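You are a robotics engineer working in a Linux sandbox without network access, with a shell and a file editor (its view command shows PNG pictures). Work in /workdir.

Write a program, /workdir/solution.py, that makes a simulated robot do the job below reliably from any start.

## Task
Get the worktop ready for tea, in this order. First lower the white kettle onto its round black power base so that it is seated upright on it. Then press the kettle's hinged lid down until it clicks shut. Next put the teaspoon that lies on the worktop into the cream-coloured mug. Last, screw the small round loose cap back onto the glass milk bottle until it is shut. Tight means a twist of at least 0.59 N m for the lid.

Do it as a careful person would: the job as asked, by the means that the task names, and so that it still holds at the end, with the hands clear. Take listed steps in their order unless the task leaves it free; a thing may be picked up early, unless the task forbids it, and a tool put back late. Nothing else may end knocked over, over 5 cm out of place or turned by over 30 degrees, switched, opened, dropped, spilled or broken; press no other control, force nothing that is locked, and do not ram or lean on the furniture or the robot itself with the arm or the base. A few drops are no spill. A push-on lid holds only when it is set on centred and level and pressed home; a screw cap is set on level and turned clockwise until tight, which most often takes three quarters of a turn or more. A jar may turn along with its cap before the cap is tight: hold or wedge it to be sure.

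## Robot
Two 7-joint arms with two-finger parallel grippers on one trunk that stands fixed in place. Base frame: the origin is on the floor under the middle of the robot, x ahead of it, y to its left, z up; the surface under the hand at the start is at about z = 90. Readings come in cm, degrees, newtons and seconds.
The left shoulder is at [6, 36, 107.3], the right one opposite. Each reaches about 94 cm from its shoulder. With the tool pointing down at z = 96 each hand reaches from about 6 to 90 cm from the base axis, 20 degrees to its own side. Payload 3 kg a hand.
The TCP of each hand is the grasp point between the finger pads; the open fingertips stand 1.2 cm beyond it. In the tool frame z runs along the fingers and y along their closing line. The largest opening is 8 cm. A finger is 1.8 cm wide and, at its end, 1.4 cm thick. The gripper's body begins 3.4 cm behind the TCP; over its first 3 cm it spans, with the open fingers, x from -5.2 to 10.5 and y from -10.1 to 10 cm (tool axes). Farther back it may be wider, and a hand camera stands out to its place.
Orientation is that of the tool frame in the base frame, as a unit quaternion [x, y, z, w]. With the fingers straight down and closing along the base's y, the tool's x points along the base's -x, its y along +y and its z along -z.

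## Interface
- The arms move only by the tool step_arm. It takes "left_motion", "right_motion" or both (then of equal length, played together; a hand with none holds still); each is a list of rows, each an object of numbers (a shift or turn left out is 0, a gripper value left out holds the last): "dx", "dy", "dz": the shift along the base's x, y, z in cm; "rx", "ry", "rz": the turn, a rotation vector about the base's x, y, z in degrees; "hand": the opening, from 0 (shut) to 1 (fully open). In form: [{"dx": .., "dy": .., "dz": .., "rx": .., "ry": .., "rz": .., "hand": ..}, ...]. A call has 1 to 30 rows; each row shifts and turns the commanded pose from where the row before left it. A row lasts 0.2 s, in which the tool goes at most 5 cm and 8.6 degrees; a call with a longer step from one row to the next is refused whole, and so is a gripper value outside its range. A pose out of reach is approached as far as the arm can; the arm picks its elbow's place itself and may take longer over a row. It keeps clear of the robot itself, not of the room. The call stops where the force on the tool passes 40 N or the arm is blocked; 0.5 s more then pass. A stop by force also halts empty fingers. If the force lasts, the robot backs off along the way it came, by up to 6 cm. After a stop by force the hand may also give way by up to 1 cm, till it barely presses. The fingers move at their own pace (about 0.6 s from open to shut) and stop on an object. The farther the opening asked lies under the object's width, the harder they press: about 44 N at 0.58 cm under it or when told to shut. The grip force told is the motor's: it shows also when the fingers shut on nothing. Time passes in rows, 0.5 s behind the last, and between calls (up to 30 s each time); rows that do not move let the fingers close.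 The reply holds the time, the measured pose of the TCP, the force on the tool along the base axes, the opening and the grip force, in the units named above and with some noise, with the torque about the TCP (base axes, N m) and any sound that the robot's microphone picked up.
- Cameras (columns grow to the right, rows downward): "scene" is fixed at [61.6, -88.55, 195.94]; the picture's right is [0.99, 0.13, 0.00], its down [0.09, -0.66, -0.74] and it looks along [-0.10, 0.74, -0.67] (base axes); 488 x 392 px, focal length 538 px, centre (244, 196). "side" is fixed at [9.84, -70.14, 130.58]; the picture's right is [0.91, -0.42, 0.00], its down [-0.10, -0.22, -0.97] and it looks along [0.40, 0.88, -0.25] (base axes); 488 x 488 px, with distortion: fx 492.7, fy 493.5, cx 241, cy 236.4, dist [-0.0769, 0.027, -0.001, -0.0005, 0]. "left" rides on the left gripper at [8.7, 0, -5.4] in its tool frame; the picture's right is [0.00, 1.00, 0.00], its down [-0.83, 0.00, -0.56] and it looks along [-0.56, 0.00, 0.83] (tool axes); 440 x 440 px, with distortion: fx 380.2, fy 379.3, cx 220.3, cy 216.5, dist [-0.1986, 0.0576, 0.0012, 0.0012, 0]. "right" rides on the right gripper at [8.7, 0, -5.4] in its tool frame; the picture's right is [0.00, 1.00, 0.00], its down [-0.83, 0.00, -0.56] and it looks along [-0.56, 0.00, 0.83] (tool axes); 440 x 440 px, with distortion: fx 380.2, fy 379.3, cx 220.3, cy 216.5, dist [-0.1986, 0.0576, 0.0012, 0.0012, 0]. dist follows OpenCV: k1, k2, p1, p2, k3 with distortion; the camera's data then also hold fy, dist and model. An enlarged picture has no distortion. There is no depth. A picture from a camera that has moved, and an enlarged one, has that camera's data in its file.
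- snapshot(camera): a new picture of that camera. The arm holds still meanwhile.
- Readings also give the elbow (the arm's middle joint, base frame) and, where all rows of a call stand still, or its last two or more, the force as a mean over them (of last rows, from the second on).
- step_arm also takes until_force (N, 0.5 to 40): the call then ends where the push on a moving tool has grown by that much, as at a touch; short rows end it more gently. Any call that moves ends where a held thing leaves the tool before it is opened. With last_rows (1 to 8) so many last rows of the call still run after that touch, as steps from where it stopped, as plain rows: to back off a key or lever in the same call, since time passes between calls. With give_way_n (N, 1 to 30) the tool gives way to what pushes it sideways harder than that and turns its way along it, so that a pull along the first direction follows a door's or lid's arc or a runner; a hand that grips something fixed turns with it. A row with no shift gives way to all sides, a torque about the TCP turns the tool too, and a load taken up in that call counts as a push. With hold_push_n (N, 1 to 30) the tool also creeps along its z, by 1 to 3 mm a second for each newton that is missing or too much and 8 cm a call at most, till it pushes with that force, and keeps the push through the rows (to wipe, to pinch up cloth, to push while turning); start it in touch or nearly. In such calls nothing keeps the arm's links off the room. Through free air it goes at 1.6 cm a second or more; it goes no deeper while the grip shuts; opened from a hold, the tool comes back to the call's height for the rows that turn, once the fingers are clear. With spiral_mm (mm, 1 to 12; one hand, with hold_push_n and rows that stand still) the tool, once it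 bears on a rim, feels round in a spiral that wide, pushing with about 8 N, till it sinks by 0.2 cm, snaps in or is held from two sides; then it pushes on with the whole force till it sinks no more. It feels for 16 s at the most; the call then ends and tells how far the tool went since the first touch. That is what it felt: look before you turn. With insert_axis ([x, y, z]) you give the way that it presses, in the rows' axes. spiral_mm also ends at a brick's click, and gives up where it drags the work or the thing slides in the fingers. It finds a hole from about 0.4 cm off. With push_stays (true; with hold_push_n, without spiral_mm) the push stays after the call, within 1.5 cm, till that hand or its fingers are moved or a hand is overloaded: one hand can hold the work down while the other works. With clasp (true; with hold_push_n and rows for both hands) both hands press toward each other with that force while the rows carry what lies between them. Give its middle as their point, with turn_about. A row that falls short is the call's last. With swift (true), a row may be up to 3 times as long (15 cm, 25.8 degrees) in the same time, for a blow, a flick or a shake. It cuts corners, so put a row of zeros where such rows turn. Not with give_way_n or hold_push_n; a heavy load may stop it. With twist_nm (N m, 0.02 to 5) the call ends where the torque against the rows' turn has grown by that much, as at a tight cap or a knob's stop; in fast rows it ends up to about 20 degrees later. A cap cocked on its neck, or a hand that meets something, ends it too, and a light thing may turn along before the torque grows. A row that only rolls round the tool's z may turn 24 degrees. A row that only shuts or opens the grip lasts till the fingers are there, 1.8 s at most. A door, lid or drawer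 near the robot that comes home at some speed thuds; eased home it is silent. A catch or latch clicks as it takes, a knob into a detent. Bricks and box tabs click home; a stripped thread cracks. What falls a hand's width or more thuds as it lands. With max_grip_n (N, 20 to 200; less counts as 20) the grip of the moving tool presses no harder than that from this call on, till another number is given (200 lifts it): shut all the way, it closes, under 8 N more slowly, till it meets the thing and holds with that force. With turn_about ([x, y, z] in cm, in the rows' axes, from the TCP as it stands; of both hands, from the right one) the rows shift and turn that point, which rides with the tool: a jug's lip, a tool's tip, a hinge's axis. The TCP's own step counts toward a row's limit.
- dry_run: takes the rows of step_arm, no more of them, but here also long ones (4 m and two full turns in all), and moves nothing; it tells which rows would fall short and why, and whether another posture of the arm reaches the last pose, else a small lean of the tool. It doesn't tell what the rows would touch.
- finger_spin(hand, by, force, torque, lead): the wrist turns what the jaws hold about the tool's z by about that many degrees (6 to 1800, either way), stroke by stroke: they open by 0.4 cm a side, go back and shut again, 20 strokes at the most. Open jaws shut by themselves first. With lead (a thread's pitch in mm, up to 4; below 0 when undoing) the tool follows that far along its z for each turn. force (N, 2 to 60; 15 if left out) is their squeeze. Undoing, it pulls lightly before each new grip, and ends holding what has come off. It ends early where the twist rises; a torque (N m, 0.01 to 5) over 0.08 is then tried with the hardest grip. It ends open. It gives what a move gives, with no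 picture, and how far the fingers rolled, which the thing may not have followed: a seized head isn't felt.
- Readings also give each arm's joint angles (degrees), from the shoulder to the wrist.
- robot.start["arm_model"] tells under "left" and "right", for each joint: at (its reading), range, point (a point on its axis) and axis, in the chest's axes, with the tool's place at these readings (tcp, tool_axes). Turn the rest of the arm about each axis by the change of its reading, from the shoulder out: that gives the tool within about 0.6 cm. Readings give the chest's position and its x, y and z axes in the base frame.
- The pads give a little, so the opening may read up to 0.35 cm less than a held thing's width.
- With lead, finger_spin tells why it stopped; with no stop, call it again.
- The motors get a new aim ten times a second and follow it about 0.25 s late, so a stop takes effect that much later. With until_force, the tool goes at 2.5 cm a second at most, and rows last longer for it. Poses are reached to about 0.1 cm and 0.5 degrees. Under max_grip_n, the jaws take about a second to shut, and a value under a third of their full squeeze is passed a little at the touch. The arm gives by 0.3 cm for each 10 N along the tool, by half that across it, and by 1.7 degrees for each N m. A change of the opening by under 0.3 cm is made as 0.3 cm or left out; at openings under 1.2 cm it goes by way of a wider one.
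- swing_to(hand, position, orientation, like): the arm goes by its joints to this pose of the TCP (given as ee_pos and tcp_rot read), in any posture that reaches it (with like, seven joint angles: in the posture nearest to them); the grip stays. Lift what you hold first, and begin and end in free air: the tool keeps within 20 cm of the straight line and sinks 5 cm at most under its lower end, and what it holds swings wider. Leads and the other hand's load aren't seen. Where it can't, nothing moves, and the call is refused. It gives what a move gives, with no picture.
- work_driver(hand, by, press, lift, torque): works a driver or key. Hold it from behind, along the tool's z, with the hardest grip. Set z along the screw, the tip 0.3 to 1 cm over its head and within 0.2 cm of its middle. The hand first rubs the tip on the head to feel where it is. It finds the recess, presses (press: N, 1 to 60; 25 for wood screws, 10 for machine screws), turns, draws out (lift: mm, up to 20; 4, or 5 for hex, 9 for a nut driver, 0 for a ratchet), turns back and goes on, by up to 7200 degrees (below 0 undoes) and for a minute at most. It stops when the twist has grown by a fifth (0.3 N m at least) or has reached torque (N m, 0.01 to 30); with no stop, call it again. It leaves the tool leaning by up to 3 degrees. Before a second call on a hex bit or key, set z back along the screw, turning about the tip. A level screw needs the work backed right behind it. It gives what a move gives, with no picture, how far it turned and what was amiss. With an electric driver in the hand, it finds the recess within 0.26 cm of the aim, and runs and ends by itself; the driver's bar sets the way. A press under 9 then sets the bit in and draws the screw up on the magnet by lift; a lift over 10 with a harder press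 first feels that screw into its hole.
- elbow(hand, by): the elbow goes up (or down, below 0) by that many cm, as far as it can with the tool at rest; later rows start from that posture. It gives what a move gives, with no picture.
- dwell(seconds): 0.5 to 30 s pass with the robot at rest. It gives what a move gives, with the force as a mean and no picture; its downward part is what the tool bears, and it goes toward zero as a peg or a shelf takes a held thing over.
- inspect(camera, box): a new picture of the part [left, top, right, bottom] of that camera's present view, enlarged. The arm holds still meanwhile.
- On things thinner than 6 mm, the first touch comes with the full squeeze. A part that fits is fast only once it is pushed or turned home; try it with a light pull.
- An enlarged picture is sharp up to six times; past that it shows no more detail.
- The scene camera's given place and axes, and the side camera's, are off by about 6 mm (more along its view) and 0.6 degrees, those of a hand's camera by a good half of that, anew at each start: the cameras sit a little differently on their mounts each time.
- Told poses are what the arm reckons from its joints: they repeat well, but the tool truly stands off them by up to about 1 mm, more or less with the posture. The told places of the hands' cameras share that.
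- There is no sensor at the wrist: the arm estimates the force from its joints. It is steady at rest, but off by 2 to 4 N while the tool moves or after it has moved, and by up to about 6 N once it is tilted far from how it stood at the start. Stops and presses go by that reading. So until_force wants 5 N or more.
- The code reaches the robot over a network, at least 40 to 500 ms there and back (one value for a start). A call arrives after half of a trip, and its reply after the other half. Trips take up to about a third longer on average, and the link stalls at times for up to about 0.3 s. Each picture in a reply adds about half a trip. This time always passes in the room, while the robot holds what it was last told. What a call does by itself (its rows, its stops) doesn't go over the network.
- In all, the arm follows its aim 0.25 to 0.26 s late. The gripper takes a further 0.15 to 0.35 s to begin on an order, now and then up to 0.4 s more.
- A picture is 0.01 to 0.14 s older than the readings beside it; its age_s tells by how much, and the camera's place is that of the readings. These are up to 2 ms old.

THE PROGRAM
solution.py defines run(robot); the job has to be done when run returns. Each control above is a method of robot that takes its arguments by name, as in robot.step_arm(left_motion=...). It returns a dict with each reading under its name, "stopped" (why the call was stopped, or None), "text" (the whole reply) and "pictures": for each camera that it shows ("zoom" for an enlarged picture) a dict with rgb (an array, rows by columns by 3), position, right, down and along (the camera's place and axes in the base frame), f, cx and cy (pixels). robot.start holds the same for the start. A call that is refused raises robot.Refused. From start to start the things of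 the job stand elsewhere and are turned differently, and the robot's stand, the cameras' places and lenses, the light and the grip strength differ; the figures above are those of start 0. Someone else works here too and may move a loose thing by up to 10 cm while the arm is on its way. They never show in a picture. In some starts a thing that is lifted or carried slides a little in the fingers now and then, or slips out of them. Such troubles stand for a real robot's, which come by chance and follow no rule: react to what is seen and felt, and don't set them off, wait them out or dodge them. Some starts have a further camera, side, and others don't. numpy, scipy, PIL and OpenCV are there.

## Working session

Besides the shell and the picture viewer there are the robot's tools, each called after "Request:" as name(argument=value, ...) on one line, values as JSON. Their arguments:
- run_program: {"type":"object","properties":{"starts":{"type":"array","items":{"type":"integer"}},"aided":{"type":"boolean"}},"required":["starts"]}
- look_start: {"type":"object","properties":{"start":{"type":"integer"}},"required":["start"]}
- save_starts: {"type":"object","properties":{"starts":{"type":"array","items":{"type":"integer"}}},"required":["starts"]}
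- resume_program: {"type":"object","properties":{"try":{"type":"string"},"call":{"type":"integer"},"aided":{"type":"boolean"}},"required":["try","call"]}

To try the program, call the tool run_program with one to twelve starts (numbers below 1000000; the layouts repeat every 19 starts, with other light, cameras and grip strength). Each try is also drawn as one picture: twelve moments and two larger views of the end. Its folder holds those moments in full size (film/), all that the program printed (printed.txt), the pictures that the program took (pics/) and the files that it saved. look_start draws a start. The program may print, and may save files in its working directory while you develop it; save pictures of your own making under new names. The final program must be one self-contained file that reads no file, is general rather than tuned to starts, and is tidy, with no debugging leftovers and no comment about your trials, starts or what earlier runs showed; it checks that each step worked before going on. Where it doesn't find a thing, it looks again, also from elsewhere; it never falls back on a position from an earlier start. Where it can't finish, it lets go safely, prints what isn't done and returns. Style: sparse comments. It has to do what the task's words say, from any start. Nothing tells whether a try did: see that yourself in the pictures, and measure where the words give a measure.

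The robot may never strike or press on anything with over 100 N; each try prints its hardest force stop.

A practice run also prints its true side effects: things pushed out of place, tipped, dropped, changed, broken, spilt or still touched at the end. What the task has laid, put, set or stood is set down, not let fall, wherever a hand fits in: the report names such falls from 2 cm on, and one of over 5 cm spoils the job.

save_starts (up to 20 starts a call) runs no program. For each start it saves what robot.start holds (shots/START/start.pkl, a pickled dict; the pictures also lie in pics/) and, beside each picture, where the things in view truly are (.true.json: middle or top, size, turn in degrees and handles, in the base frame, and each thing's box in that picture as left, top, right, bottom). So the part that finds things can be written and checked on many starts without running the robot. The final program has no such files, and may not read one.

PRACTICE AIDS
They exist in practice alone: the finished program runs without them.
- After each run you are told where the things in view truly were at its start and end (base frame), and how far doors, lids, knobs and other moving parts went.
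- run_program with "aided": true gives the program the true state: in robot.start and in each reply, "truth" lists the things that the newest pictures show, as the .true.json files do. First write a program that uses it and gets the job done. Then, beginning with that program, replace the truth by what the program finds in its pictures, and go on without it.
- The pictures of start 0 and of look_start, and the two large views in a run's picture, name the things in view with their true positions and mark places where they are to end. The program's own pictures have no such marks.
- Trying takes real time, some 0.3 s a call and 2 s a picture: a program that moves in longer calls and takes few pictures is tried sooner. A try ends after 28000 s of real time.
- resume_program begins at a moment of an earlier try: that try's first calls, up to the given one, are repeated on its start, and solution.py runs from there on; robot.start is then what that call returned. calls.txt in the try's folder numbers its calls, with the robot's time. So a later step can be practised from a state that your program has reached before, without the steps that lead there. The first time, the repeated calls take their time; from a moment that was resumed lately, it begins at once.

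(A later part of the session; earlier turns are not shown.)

View /workdir/viz/a.png

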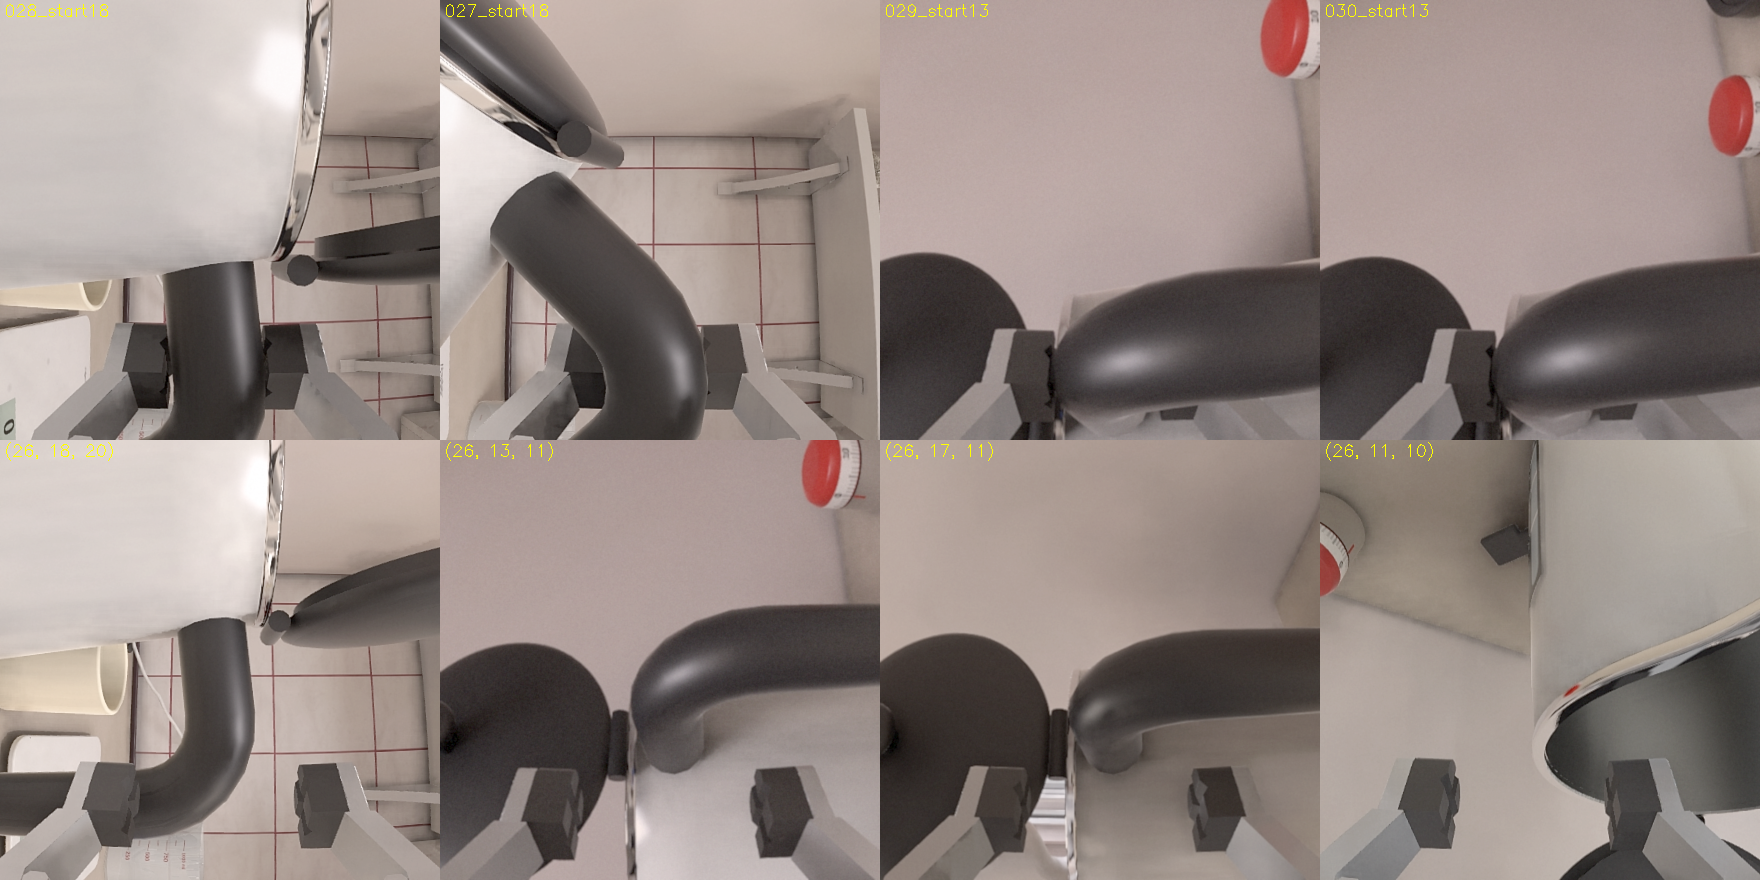

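View /workdir/runs/027_start18/film.png

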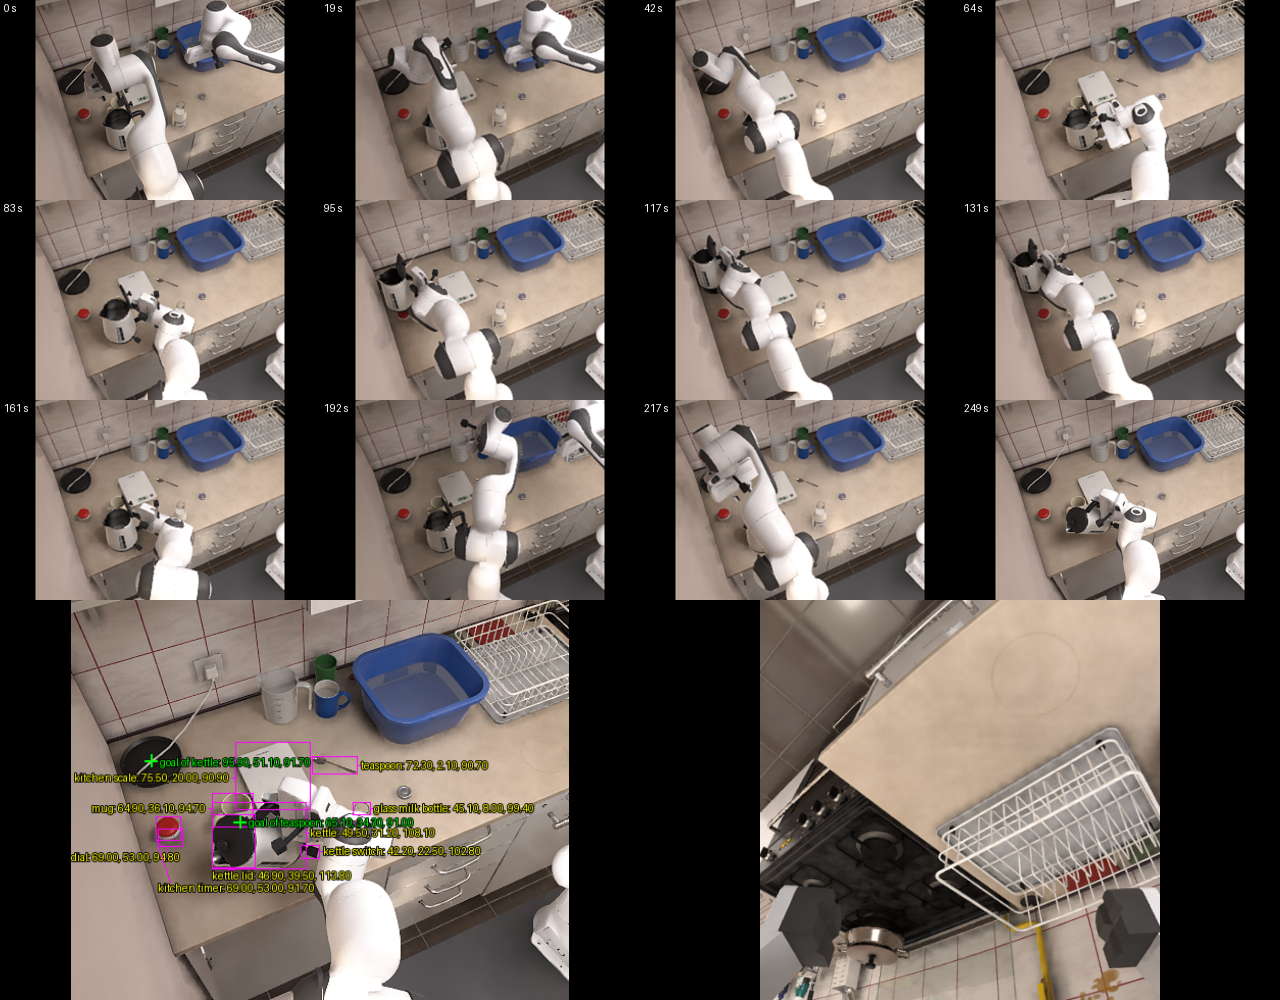

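```bash
cd /workdir && wc -l src/* && cat src/h_carry.py
```

```text
  161 src/a_head.py
  267 src/b_arm.py
  103 src/c_rig.py
  131 src/d_picture.py
  161 src/e_things.py
  164 src/f_find.py
  137 src/g_kitchen.py
  190 src/h_carry.py
  403 src/i_job.py
 1717 total


# ---------------------------------------------------------------- picking up and carrying

# Tool poses in the thing's frame, the opening to come with, and the range of widths that mean a hold.
Grasp = namedtuple("Grasp", "poses opening widths")
Carry = namedtuple("Carry", "grasp track posture score")
LOW, HIGH, ASKEW = 1.3, 3.7, 0.9
WEIGHTS = {"kettle": 10.8, "bottle": 4.0}


def by_handle(n):
    side = RNG.choice([-1, 1], n)
    return Grasp(tool_pose((9, 0, 18), 180 + side * draw(48, 75, n), 90, RNG.choice([-90, 90], n)), 4.6, (1.9, 3.1))


def by_rim(n):
    side = RNG.choice([-1, 1], n)
    poses = tool_pose(xyz(0, 6.05 * side, 17.9), 0, draw(-5, 30, n), RNG.choice([0, 180], n))
    return Grasp(frame(place(poses), turn(AHEAD, 5 * side) @ poses[:, :3, :3]), 4.0, (0.1, 1.0))


def by_neck(n):
    return Grasp(tool_pose((0, 0, 16), draw(0, 360, n), draw(35, 75, n), RNG.choice([0, 180], n)), 7.0, (3.2, 4.9))


def either_way(swing):
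    """Turns of nearly a half circle may go the other way round."""
    swing = wrap(swing)
    return swing - 360 * np.sign(swing) * (np.abs(swing) > draw(110, 250, len(swing)))


def rebased(track, start):
    """The track, bent a little so that it begins at the pose start."""
    part = np.r_[1, np.linspace(1, 0, len(track) - 2), 0]
    return upright(place(track) + np.outer(part, place(start) - place(track[0])),
                   yaw_of(track) + part * wrap(yaw_of(start) - yaw_of(track[0])))


class Porter(Kitchen):
    """Takes hold of things, and carries the upright ones low over the worktop."""

    def __init__(self, rig):
        super().__init__(rig)
        self.origins = {}

    def room_around(self, name, poses):
        """The gap that a thing at each of the poses would have to all else."""
        shell = self.kinds[name].solid.shell
        return (distance_to(self.fixed(name), apply(poses, shell[:, :3])) - shell[:, 3]).min(-1)

    def tracks(self, name, start, goal, swing):
        """Ways for a thing: up, over on a curve while it turns by swing, higher where something lies, and down."""
        n, part = len(swing), np.linspace(0, 1, 12)
        a, b = (np.broadcast_to(point, (n, 3))[:, None] for point in (place(start), goal))
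        arch = 4 * part * (1 - part)
        bow = arch * (RNG.normal(0, 0.18, (n, 1)) + RNG.normal(0, 0.15, (n, 1)) * (1 - 2 * part))
        way = level(a + part[:, None] * (b - a) + bow[..., None] * np.cross(UP, b - a), TOP)
        lead = RNG.normal(0, 15 + 0.15 * np.abs(swing)) * self.kinds[name].turns
        yaws = yaw_of(start)[..., None] + swing[:, None] * part + lead[:, None] * arch
        shell = self.kinds[name].solid.shell
        foot = shell[shell[:, 2] < 3]
        gaps = distance_to(self.placed(name), apply(upright(way, yaws), foot[:, :3])) - foot[:, 3]
        near = ndimage.binary_dilation(gaps.min(-1) < 0.9, [[1, 1, 1]])
        way[..., 2] += np.maximum(np.where(near, HIGH, LOW), RNG.choice([0, 0, 0, 0, HIGH, 7.8, 11], (n, 1)))
        return upright(np.concatenate([a, way, b], 1), np.pad(yaws, ((0, 0), (1, 1)), "edge"))

    def carries(self, hand, name, grasp, track, merit=0.0):
        """Ranks the ways of carrying a thing, one for each pair of a grasp pose and a track."""
        held = track @ grasp.poses[:, None]
        paths = np.concatenate([chain(backed(held[:, 0], 9), (held[:, 0], 3))[:, :-1], held,
                                blend(held[:, -1], backed(held[:, -1], 8), 3)], 1)
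        poses, solid = np.pad(track, ((0, 0), (3, 3), (0, 0), (0, 0)), "edge"), self.kinds[name].solid
        space = self.space(hand, name, opening=grasp.opening)
        index = space.passable(paths, Task(solid, poses))[:1500]
        gap = self.room_around(name, track[index, 1:-1])
        fine = gap.min(1) > np.minimum(0.8, gap[:, [0, -1]].min(1).clip(0.1) - 0.3)
        index, gap = index[fine], gap[fine]
        merit = (np.broadcast_to(merit, len(track))[index] + 0.3 * np.minimum(gap, 3).mean(1) + np.minimum(gap.min(1), 1.5)
                 - 2.0 * (place(track)[index, 1:-1, 2].mean(1) - TOP))
        return [Carry(grasp._replace(poses=grasp.poses[index[k]]), track[index[k]], posture, score)
                for k, posture, score in space.sift(paths[index], Task(solid, poses[index]), merit, tries=1500)]

    def has_hold(self, hand, grasp):
        return grasp.widths[0] <= self.rig.opening(hand) <= grasp.widths[1]

    def check_hold(self, hand, name, grasp):
        if not self.has_hold(hand, grasp):
            raise Trouble(f"the {hand} hand does not hold the {name}")

    def set_down(self, hand, name, tool):
        """Lowers the hand at the tool pose until it bears; tells how far above that pose this was."""
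        self.rig.glide(hand, lifted(tool, -1.0), 0.2, until_force=max(5.0, WEIGHTS.get(name, 0) + 2.5))
        return place(self.rig.pose(hand))[2] - place(tool)[2]

    def stand(self, hand, name, tool):
        """Sets a thing down; one that hangs askew is left to right itself in a loosened grip."""
        height = self.set_down(hand, name, tool)
        if height > ASKEW:
            self.rig.glide(hand, tool, 0.2, until_force=18, max_grip_n=20)
        return height

    @contextmanager
    def gripping(self, hand, name, grasp):
        """Closes in on a standing thing, looking as it goes, and grips it; in the end lets go and backs away."""
        rig, waiting, depth = self.rig, self.rig.pose(hand), None
        try:
            for distances in ([6, 4], [2, 0]):
                tool = self.confirm(name, rig.snapshot(hand)) @ grasp.poses
                rig.move(hand, np.array([backed(tool, distance) for distance in distances]), until_force=8)
            depth = 8
            rig.grip(hand, 0)
            self.check_hold(hand, name, grasp)
            yield
        finally:
            rig.grip(hand, grasp.opening)
            rig.glide(hand, backed(rig.pose(hand), depth) if depth else waiting, 1.5, ease=3)

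    def carry(self, hand, name, plans, land=None):
        """Carries a thing in short legs; if it slides or is held up, it is stood on the nearest free spot of its way."""
        rig = self.rig
        if not plans:
            raise Trouble(f"there is no way to carry the {name}")
        rig.grip(hand, plans[0].grasp.opening)
        grasp, track, *_ = self.reach(hand, plans)
        with self.gripping(hand, name, grasp):
            track = rebased(track, self.at[name])
            self.origins.setdefault(name, track[0])
            held, width = inv(track[0]) @ rig.pose(hand), rig.opening(hand)
            way = np.concatenate([track[1:2], resample(track[1:-1], 1.8, 8)])
            haven, passed, weights, slid = track[0], [way[0]], [], False
            try:
                for leg in np.split(way, range(1, len(way), 3)):
                    rig.move(hand, lifted(leg, 2.5 * slid) @ held, 1.5, 5.0, ease=2)
                    passed.extend(leg)
                    weights.append(rig.weight(hand))
                    slid |= abs(rig.opening(hand) - width) > 0.25 or np.median(weights) - weights[-1] > 4.5
                    if place(leg[-1])[2] < TOP + LOW + 0.1:
                        haven, passed = lifted(leg[-1], -LOW), [leg[-1]]
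                        if slid:
                            raise Trouble(f"the {name} slid in the fingers")
                self.note(name, track[-1])
                return (land or self.stand)(hand, name, track[-1] @ held)
            except Trouble:
                if self.has_hold(hand, grasp):
                    rig.glide(hand, np.array(passed[::-1]) @ held, 1.5, 5.0, ease=2)
                    self.stand(hand, name, haven @ held)
                pose = rig.pose(hand) @ inv(held)
                self.note(name, upright(level(place(pose), place(haven)[2]), yaw_of(pose)))
                raise

    def rise(self, hand):
        """Takes the hand straight up to the height at which it last waited; tells whether it got there."""
        tool = self.rig.pose(hand)
        return not self.rig.glide(hand, lifted(tool, max(0.1, self.waited[hand] - place(tool)[2])), 1.0, until_force=8)

    def bring(self, hand, name, held, plans):
        """Takes a small thing to a plan's posture, not over the basin or off the worktop; gives that plan."""
        if not self.rise(hand):
            raise Trouble(f"the {name} does not come free")
        shell = self.kinds[name].solid.shell
        pits = [(self.room, BRINK)] + [(pose, OVER_BASIN) for other, pose in self.at.items() if other == "basin"]
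        return self.reach(hand, plans, self.space(hand).laden(np.c_[apply(inv(held), shell[:, :3]), shell[:, 3]], pits))

    @contextmanager
    def holding(self, hand, name, grasp, plans):
        """Grips a small flat thing and gives the tool's pose in its frame; after trouble it is laid down again."""
        rig = self.rig
        rig.grip(hand, grasp.opening)
        plan = self.reach(hand, plans)
        pose, held = self.confirm(name, rig.snapshot(hand)), grasp.poses[plan.index]
        tool = pose @ held
        try:
            rig.move(hand, np.array([lifted(tool, 7), lifted(tool, 0.8)]), until_force=8)
            self.set_down(hand, name, tool)
            rig.move(hand, lifted(rig.pose(hand), 0.12))
            rig.grip(hand, 0)
            self.check_hold(hand, name, grasp)
            del self.at[name]
            yield inv(pose) @ rig.pose(hand)
        except Trouble:
            if self.has_hold(hand, grasp):
                with suppress(Trouble):
                    self.bring(hand, name, held, [plan])
                    self.note(name, pose)
                here = rig.pose(hand)
                rig.glide(hand, lifted(here, place(tool)[2] - 0.5 - place(here)[2]), 0.3, until_force=5)
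            rig.grip(hand, grasp.opening)
            self.rise(hand)
            raise
```

```bash
cd /workdir && cat src/i_job.py
```

```text
# ---------------------------------------------------------------- the job

SEAT, CAP_REST, CAP_HOLD, TIGHT = 1.7, 18.4, 1.35, 0.59
SPOON_OPENING, SPOON_WIDTHS = 3.0, (0.08, 1.4)
CAP_OPENING, CAP_WIDTHS = 5.6, (3.9, 4.6)
MUG_ROOM = Solid(cylinders=[*KINDS["mug"].solid.cylinders, (0, 0, 4.8, 0, 6)], balls=KINDS["mug"].solid.balls)
CAPPING_ROOM = Solid(cylinders=[*KINDS["bottle"].solid.cylinders,
                                (0, 0, 5, 18.8, 23), (0, 0, 12, 22.5, 34), (0, 0, 8, 34, 60)])
Capping = namedtuple("Capping", "holder grasp plan move score")


def spoon_grips(along, lean, skew=0, roll=180):
    """Tool poses in the spoon's frame, with the fingertips just over the worktop."""
    height = 0.1 + 1.2 * np.cos(np.radians(lean)) + 0.9 * np.abs(np.sin(np.radians(lean)))
    return tool_pose(xyz(along, 0, height), skew, lean, roll)


class Tea(Porter):
    """The steps of the job; each may be begun anew after trouble."""

    # ------------------------------------------------------------ kettle

    def seatings(self, hand, stands, n=3000):
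        """Ways of carrying the kettle onto its base; stands(yaws) gives where it starts for each final yaw."""
        seat, grasp = place(self.at["base"]) + SEAT * UP, by_handle(1500)
        ends = upright(seat, yaw_of(self.room) + 180 + draw(-110, 110, 1500))[:, None]
        tools = (ends @ grasp.poses[:, None])[:, 0]
        plans = self.space(hand, "kettle", opening=grasp.opening).sift(
            chain(backed(tools, 8), (tools, 2)), Task(self.kinds["kettle"].solid, ends))
        if not plans:
            raise Trouble("the kettle's base is out of reach")
        index = RNG.choice([plan.index for plan in plans], n)
        yaws = yaw_of(ends[index, 0])
        starts = stands(yaws)
        swing = either_way(yaws - yaw_of(starts))
        track = self.tracks("kettle", starts, seat, swing)
        return self.carries(hand, "kettle", grasp._replace(poses=grasp.poses[index]), track, -0.004 * np.abs(swing))

    def turnings(self, hand, n=1500):
        """Ways of turning the kettle on the worktop so that it can then be carried by its handle."""
        kettle = self.at["kettle"]

        def free(poses):
            return (self.room_around("kettle", poses) > 2.5) & self.on_worktop(poses, 9)

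        def stands(yaws):
            shifts = level(RNG.normal(0, 7, (4, len(yaws), 3)))
            poses = upright(place(kettle) + shifts, yaws + RNG.normal(0, 50, len(yaws)))
            return poses[np.argmax([free(row) for row in poses], 0), np.arange(len(yaws))]

        onward = list(itertools.islice((plan for plan in self.seatings(hand, stands) if free(plan.track[0])), 30))
        if not onward:
            return []
        goals = np.resize([plan.track[0] for plan in onward], (n, 4, 4))
        swing = either_way(yaw_of(goals) - yaw_of(kettle))
        track = self.tracks("kettle", kettle, place(goals), swing)
        merit = np.resize([plan.score for plan in onward], n) - 0.008 * np.abs(swing)
        return (self.carries(hand, "kettle", by_handle(n), track, merit)
                or self.carries(hand, "kettle", by_rim(n), track, merit))

    def feel_for_seat(self, hand, name, tool):
        """Lowers the kettle onto its base; where it bears early, it feels round for the recess. Tells whether it is in."""
        heights = [self.stand(hand, name, tool)]
        if not 0.15 < heights[0] <= ASKEW:
            return -0.8 < heights[0] <= 0.15
        tools = shifted(tool, np.vstack([[0, 0, 0], 1.3 * heading(np.arange(0, 360, 60))]))

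        def probe(pose):
            self.rig.move(hand, np.array([lifted(self.rig.pose(hand), 1.2), lifted(pose, 1.6)]), 0.5, ease=1)
            return self.set_down(hand, name, pose)

        for pose in tools[1:]:
            heights.append(probe(pose))
            if heights[-1] <= 0.15:
                return True
        if np.ptp(heights) < 0.3:
            raise Trouble("the base's recess is not to be felt")
        return probe(tools[np.argmin(heights)]) < max(heights) - 0.25

    def seat_kettle(self):
        self.survey()
        if "base" not in self.stowed:
            self.locate("base")
        self.locate("kettle")
        hand = self.hands_for(place(self.at["base"]))[0]
        plans = self.seatings(hand, lambda _: self.at["kettle"])
        if not plans:
            self.carry(hand, "kettle", self.turnings(hand))
            self.locate("kettle")
            plans = self.seatings(hand, lambda _: self.at["kettle"])
        seated = self.carry(hand, "kettle", plans, self.feel_for_seat)
        self.stowed |= {"kettle", "base"}
        self.locate("kettle")
        if not seated or norm(level(place(self.at["kettle"]) - place(self.at["base"]))) > 1.5:
            raise Trouble("the kettle is not seated on its base")

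    # ------------------------------------------------------------ lid

    def finger_ways(self, hand, tips, spread, lid_angle, merit=0.0):
        """Paths that take the shut fingers' tips through rows of points in the kettle's frame; with their plans."""
        n = len(tips)
        axes = tool_pose((0, 0, 0), 180 + draw(-spread, spread, n), draw(15, 78, n), draw(0, 360, n))[:, None, :3, :3]
        paths = self.at["kettle"] @ backed(frame(tips, axes), 1.0)
        task = Task(kettle_kind(lid_angle).solid, self.at["kettle"])
        return paths, self.space(hand, "kettle", opening=0).sift(paths, task, merit, 1200, thrift=0.02)

    def lid_pushes(self, hand):
        return self.finger_ways(hand, np.tile(polyline([(13, 0, 28.6), (4, 0, 28.6)], 3), (800, 1, 1)), 100, 55)

    def lid_presses(self, hand, n=1500):
        """Presses on the knob or, where that is out of reach, on the lid beside it."""
        spots = xyz(draw(-3, 2.5, n), RNG.choice([-3.6, 3.6], n), 20.4)
        spots[::3] = apply(lid_frame(0), KNOB)
        return self.finger_ways(hand, spots[:, None] + np.outer([5, 2.5, 0], UP), 180, 0, spots[:, 2] - 0.3 * spots[:, 0])

    def shut_lid(self):
        rig, hand, shut = self.rig, self.hands_for(place(self.at["kettle"]))[0], kettle_kind(0)
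        rig.grip(hand, 0)
        if self.kinds["kettle"] is KINDS["kettle"]:
            paths, plans = self.lid_pushes(hand)
            path = paths[self.reach(hand, plans).index]
            rig.glide(hand, path, 0.5, until_force=7)
            rig.move(hand, path[0])
            if marked([self.look_at("kettle", 24)], shut.marks, self.at["kettle"], self.room) < 0.5:
                raise Trouble("the kettle's lid is still up")
            self.kinds["kettle"] = shut
        paths, plans = self.lid_presses(hand)
        path = paths[self.reach(hand, plans).index]
        pressed = rig.glide(hand, lifted(path[-1], -1), 0.3, until_force=7 if rig.clicks else 20)
        rig.move(hand, path[0])
        if not pressed:
            raise Trouble("the kettle's lid is not to be felt")

    # ------------------------------------------------------------ spoon

    def spoon_picks(self, hand, spoons, grips, merit=0.0):
        paths = chain(lifted(spoons @ grips, 11), (spoons @ grips, 3))
        task = Task(KINDS["spoon"].solid, spoons[..., None, :, :])
        return self.space(hand, "spoon", opening=SPOON_OPENING).sift(paths, task, merit)

    def spoon_drops(self, hand, held, posture=None, n=200):
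        """Paths that stand the spoon in the mug, bowl first, and then leave it; with their plans."""
        azimuth = draw(0, 360, n)
        tips = frame(place(self.at["mug"]) + 1.2 * heading(azimuth) + 0.6 * UP,
                     turn(UP, azimuth) @ turn(LEFT, draw(70, 82, n)))
        tools = tips @ frame(-SPOON_TIP) @ held
        paths = chain(lifted(tools, 12), (tools, 4), (lifted(backed(tools, 4), 5), 2))
        space = self.space(hand, "spoon", "mug", opening=SPOON_OPENING, posture=posture)
        return paths, space.sift(paths, Task(MUG_ROOM, self.at["mug"]), thrift=0.015)

    def plan_spoon(self, n=600):
        """The hand, its grasp and its plans for picking the spoon up so that it can go into the mug."""
        along, lean = draw(-5, -3, n), draw(0, 45, n)
        grasp = Grasp(spoon_grips(along, lean), SPOON_OPENING, SPOON_WIDTHS)
        merit, options = -0.03 * np.abs(lean - 25) - 0.4 * np.abs(along + 3.6), []
        self.park(*HANDS)
        for hand in HANDS:
            for pick in self.spoon_picks(hand, self.at["spoon"], grasp.poses, merit)[:40:4]:
                drops = self.spoon_drops(hand, grasp.poses[pick.index], pick.posture)[1]
                options += [(pick.score + drop.score, hand, pick) for drop in drops[:1]]
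        options.sort(key=lambda option: -option[0])
        return options and (options[0][1], grasp, [pick for _, hand, pick in options if hand == options[0][1]])

    def spoon_shifts(self, n=2000):
        """The hand and its plans for laying a hemmed-in spoon where it can be gripped well."""
        spoon = self.at["spoon"]
        goals = upright(place(spoon) + level(RNG.normal(0, 12, (n, 3))), draw(0, 360, n))
        goals = goals[(self.room_around("spoon", goals) > 4) & self.on_worktop(goals, 10)]
        for hand in self.hands_for(place(spoon)):
            plans = self.spoon_picks(hand, goals, spoon_grips(-3.6, 25))[:40]
            if plans:
                ends, skew = np.resize(goals[[plan.index for plan in plans]], (n, 4, 4)), draw(-35, 35, n)
                grips = lifted(spoon_grips(draw(-2, 1.5, n), draw(-55, 55, n), skew, RNG.choice([0, 180], n)), 0.2)
                track = self.tracks("spoon", spoon, place(ends), wrap(yaw_of(ends) - yaw_of(spoon) - skew))
                plans = self.carries(hand, "spoon", Grasp(grips, 4.0, SPOON_WIDTHS), track, -0.03 * np.abs(skew))
            if plans:
                return hand, plans
        raise Trouble("there is no way to take the spoon")

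    def see_spoon(self, hand, held):
        """The tool's pose in the frame of the spoon that it holds, or None if the spoon's bowl does not show."""
        rig = self.rig
        held, score = spoon_in_hand(rig.snapshot(hand), rig.pose(hand), held, rig.opening(hand) < 0.35)
        return held if score > 0.17 else None

    def aim_spoon(self, hand, grasp, held):
        """Brings the spoon over the mug; gives the path that takes it in, and how it sits in the fingers."""
        for _ in range(4):
            paths, plans = self.spoon_drops(hand, held)
            path = paths[self.bring(hand, "spoon", held, plans).index]
            self.check_hold(hand, "spoon", grasp)
            planned, held = apply(path[4] @ inv(held), SPOON_TIP), self.see_spoon(hand, held)
            if held is None:
                break
            miss = planned - apply(path[4] @ inv(held), SPOON_TIP)
            if norm(miss) < 0.9:
                return shifted(path, miss), held
        raise Trouble("the spoon does not sit well in the fingers")

    def insert_spoon(self):
        rig = self.rig
        self.locate("spoon")
        choice = self.plan_spoon()
        if not choice:
            hand, plans = self.spoon_shifts()
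            self.carry(hand, "spoon", plans)
            self.locate("spoon")
            choice = self.plan_spoon()
        if not choice:
            raise Trouble("there is no way to get the spoon into the mug")
        hand, grasp, picks = choice
        with self.holding(hand, "spoon", grasp, picks) as held:
            path, held = self.aim_spoon(hand, grasp, held)
            rig.move(hand, np.array([path[0], lifted(path[4], 1.5)]), 1.0, until_force=6)
            if self.see_spoon(hand, held) is not None:
                raise Trouble("the spoon's bowl still shows, so it is not in the mug")
            if self.set_down(hand, "spoon", path[4]) < -0.9:
                raise Trouble("the mug's bottom is not to be felt")
            rig.grip(hand, SPOON_OPENING)
            rig.move(hand, path[5:], 1.0, ease=2)

    def put_spoon(self):
        self.at.pop("spoon", None)
        self.survey()
        self.locate("mug")
        if "spoon" in self.at:
            self.kinds["mug"] = KINDS["mug"]
            self.insert_spoon()
        self.kinds["mug"] = mug_kind(True)
        if not any(spoon_in_mug(self.look_at("mug", distance), self.at["mug"]) > 0.4 for distance in (24, 20, 28)):
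            raise Trouble("the spoon is not in the mug")
        self.stowed.add("spoon")

    # ------------------------------------------------------------ bottle

    def body_grips(self, hand, stands, merit):
        """Tool poses at which a hand holds the bottle's body at each of the stands, with their plans."""
        n = len(stands)
        tools = backed(tool_pose(place(lifted(stands, draw(5, 7.5, n))), draw(0, 360, n), draw(82, 91, n), 180), 0.6)
        space, task = self.space(hand, "bottle", opening=8), Task(CAPPING_ROOM, stands[:, None])
        return tools, space.sift(chain(backed(tools, 9), (tools, 3)), task, merit, 1500)

    def cap_picks(self, hand, stand, **setting):
        grasp = Grasp(tool_pose(CAP_HOLD * UP, np.arange(0, 360, 10.0)), 6.5, CAP_WIDTHS)
        tools = self.at["cap"] @ grasp.poses
        space = self.space(hand, "cap", "bottle", opening=grasp.opening, extra=[(stand, KINDS["bottle"].solid)], **setting)
        return grasp, space.sift(chain(lifted(tools, 10), (tools, 3)), self.task("cap"), thrift=0.015)

    def twists(self, hand, stand, **setting):
        """Sweeps by which a hand can turn the cap clockwise after it has come down on the bottle, with their plans."""
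        sweeps, rolls = (grid.ravel() for grid in np.meshgrid([310, 260, 160], np.arange(0, 360, 10.0)))
        heights = CAP_REST + CAP_HOLD + np.r_[5, 2.5, np.zeros(17)]
        turned = np.outer(sweeps, np.r_[0, 0, np.linspace(0, 1, 17)])
        paths = tool_pose(place(stand) + heights[:, None] * UP, rolls[:, None] - turned)
        space = self.space(hand, "bottle", "cap", opening=CAP_OPENING, **setting)
        return sweeps, space.sift(paths, merit=0.01 * sweeps, thrift=0.01)

    def bottle_moves(self, goal, leeway=0.0, n=500):
        """The hand and its plans for carrying the bottle to a point, or within some leeway of it."""
        misses = draw(0, leeway, n)
        goals = goal + misses[:, None] * heading(draw(0, 360, n))
        for hand in self.hands_for((place(self.at["bottle"]) + goal) / 2):
            track = self.tracks("bottle", self.at["bottle"], goals, np.zeros(n))
            plans = self.carries(hand, "bottle", by_neck(n), track, -misses)
            if plans:
                break
        return hand, plans

    def cappings(self, n=1200):
        """Ways to cap the bottle: the hand that holds it, its grasp and plan, and how the bottle gets there."""
        bottle = self.at["bottle"]
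        stands = upright(apply(self.room, xyz(draw(6 - DEPTH, -44, n), draw(-100, -20, n), 0)), yaw_of(bottle))
        stands = np.concatenate([stands[self.room_around("bottle", stands) > 3], np.tile(bottle, (80, 1, 1))])
        stands = stands[norm(place(stands) - place(self.at["cap"])) > 13]
        way, options = norm(place(stands) - place(bottle)), []
        for holder in HANDS:
            tools, plans = self.body_grips(holder, stands, 3.0 * (way < 0.1) - 0.03 * way)
            best = {plan.index: plan for plan in plans[::-1]}
            options += [(holder, plan, tools[plan.index]) for plan in best.values()]
        for holder, plan, tool in sorted(options, key=lambda option: -option[1].score)[:60]:
            stand, capper = stands[plan.index], partner(holder)
            beside = self.rig.arms[holder].solve(tool[None], plan.posture[None])[0][0]
            twists = self.twists(capper, stand, beside=beside)[1]
            picks = twists and self.cap_picks(capper, stand, beside=beside, posture=twists[0].posture)[1]
            move = self.bottle_moves(place(stand)) if picks and way[plan.index] > 0.1 else None
            if picks and (not move or move[1]):
                score = plan.score + twists[0].score + picks[0].score + (move[1][0].score if move else 5)
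                yield Capping(holder, Grasp(inv(stand) @ tool, 8, (6.5, 7.6)), plan, move, score)

    def screw(self, hand, sweep):
        """Turns the cap in strokes until the wrist feels it tight; tells the greatest twist that it took."""
        rig, twists = self.rig, []

        def strain(readings):
            return max(readings) - np.median(twists[:8]) if readings else 0.0

        for attempt in range(6):
            turned = strained = 0
            while turned < sweep and strained < 40 and strain(twists) < TIGHT + 0.25:
                easy = strain(twists[-3:]) < 0.3
                step = min(15 if easy else 5, sweep - turned)
                rig.roll(hand, -step, 5 if easy else 2.5, **({"hold_push_n": 6} if easy else {}))
                turned, strained = turned + step, strained + step * (not easy)
                twists.append(rig.twist(hand))
            if attempt == 0 and turned < 160:
                rig.roll(hand, turned, 5)
                raise Trouble("the cap sits cocked on the neck")
            if strain(twists) > TIGHT + 0.15:
                break
            rig.grip(hand, CAP_OPENING)
            rig.roll(hand, turned, 8)
            rig.grip(hand, 0)
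        return strain(twists)

    def cap_is_held(self, picture, cap):
        """Whether a picture shows the cap level at its pose in the fingers, or a little lower."""
        return max(likeness([picture], KINDS["cap"], lifted(cap, -sunk), []) for sunk in np.arange(0, 0.9, 0.1)) > SURE

    def screw_cap_on(self, hand):
        """Picks the cap up, sets it on the bottle and screws it down; tells the twist that it took."""
        rig, plans = self.rig, self.twists(hand, self.at["bottle"])[1]
        if not plans:
            raise Trouble("there is no way to turn the cap")
        grasp, plans = self.cap_picks(hand, self.at["bottle"], posture=plans[0].posture)
        with self.holding(hand, "cap", grasp, plans) as held:
            held = inv(fit([rig.snapshot(hand)], KINDS["cap"], rig.pose(hand) @ inv(held), [])) @ rig.pose(hand)
            sweeps, plans = self.twists(hand, self.at["bottle"])
            sweep = sweeps[self.bring(hand, "cap", held, plans).index]
            picture, cap = rig.snapshot(hand), rig.pose(hand) @ inv(held)
            if not (self.has_hold(hand, grasp) and self.cap_is_held(picture, cap)):
                raise Trouble("the cap does not sit well in the fingers")
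            tool = shifted(rig.pose(hand), place(self.confirm("bottle", picture)) + CAP_REST * UP - place(cap))
            rig.move(hand, np.array([lifted(tool, 4), lifted(tool, 2)]), 1.0, until_force=6)
            height = self.set_down(hand, "cap", tool)
            if not -0.6 < height < 1.0:
                raise Trouble("the cap does not meet the bottle's mouth")
            if height > 0.2:
                rig.grip(hand, 5.0)
                rig.move(hand, tool, 0.3, until_force=6)
                rig.grip(hand, 0)
            twist = self.screw(hand, sweep)
            rig.grip(hand, CAP_OPENING)
            self.rise(hand)
        return twist

    def cap_bottle(self):
        rig = self.rig
        self.survey()
        self.locate("cap")
        self.locate("bottle")
        self.park(*HANDS)
        cappings = list(itertools.islice(self.cappings(), 8))
        if not cappings:
            raise Trouble("there is no place where the bottle can be capped")
        holder, grasp, plan, move, _ = max(cappings, key=lambda capping: capping.score)
        if move:
            self.carry(move[0], "bottle", move[1])
            self.park(partner(holder))
        rig.grip(holder, grasp.opening)
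        self.reach(holder, [plan])
        with self.gripping(holder, "bottle", grasp):
            twist = self.screw_cap_on(partner(holder))
            self.kinds["bottle"] = bottle_kind(True)
            self.stowed.add("cap")
        if twist < TIGHT + 0.05:
            raise Trouble("the cap is not tight")

    def return_bottle(self):
        """Puts the bottle back where it was taken from, if it had to be moved."""
        if "bottle" in self.origins:
            self.survey()
            self.locate("bottle")
            home = place(self.origins["bottle"])
            if norm(place(self.at["bottle"]) - home) > 3:
                self.park(*HANDS)
                hand, plans = self.bottle_moves(home, 2.5)
                self.carry(hand, "bottle", plans)
                self.locate("bottle")

    def stand_clear(self):
        self.park(*HANDS)


def achieved(step, attempts=8):
    for _ in range(attempts):
        try:
            step()
            return True
        except Trouble as trouble:
            print(f"{step.__name__}: {trouble}")
    return False


def run(robot):
    tea = Tea(Rig(robot))
    job = {"seat the kettle on its base": tea.seat_kettle, "shut the kettle's lid": tea.shut_lid,
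           "put the teaspoon into the mug": tea.put_spoon, "screw the cap onto the bottle": tea.cap_bottle}
    tidying = {"put the bottle back": tea.return_bottle, "take the hands clear": tea.stand_clear}
    undone = list(itertools.dropwhile(lambda words: achieved(job[words]), job))
    undone += [words for words, step in tidying.items() if not achieved(step)]
    print("Not done: " + "; ".join(undone) if undone else "All done.")
```

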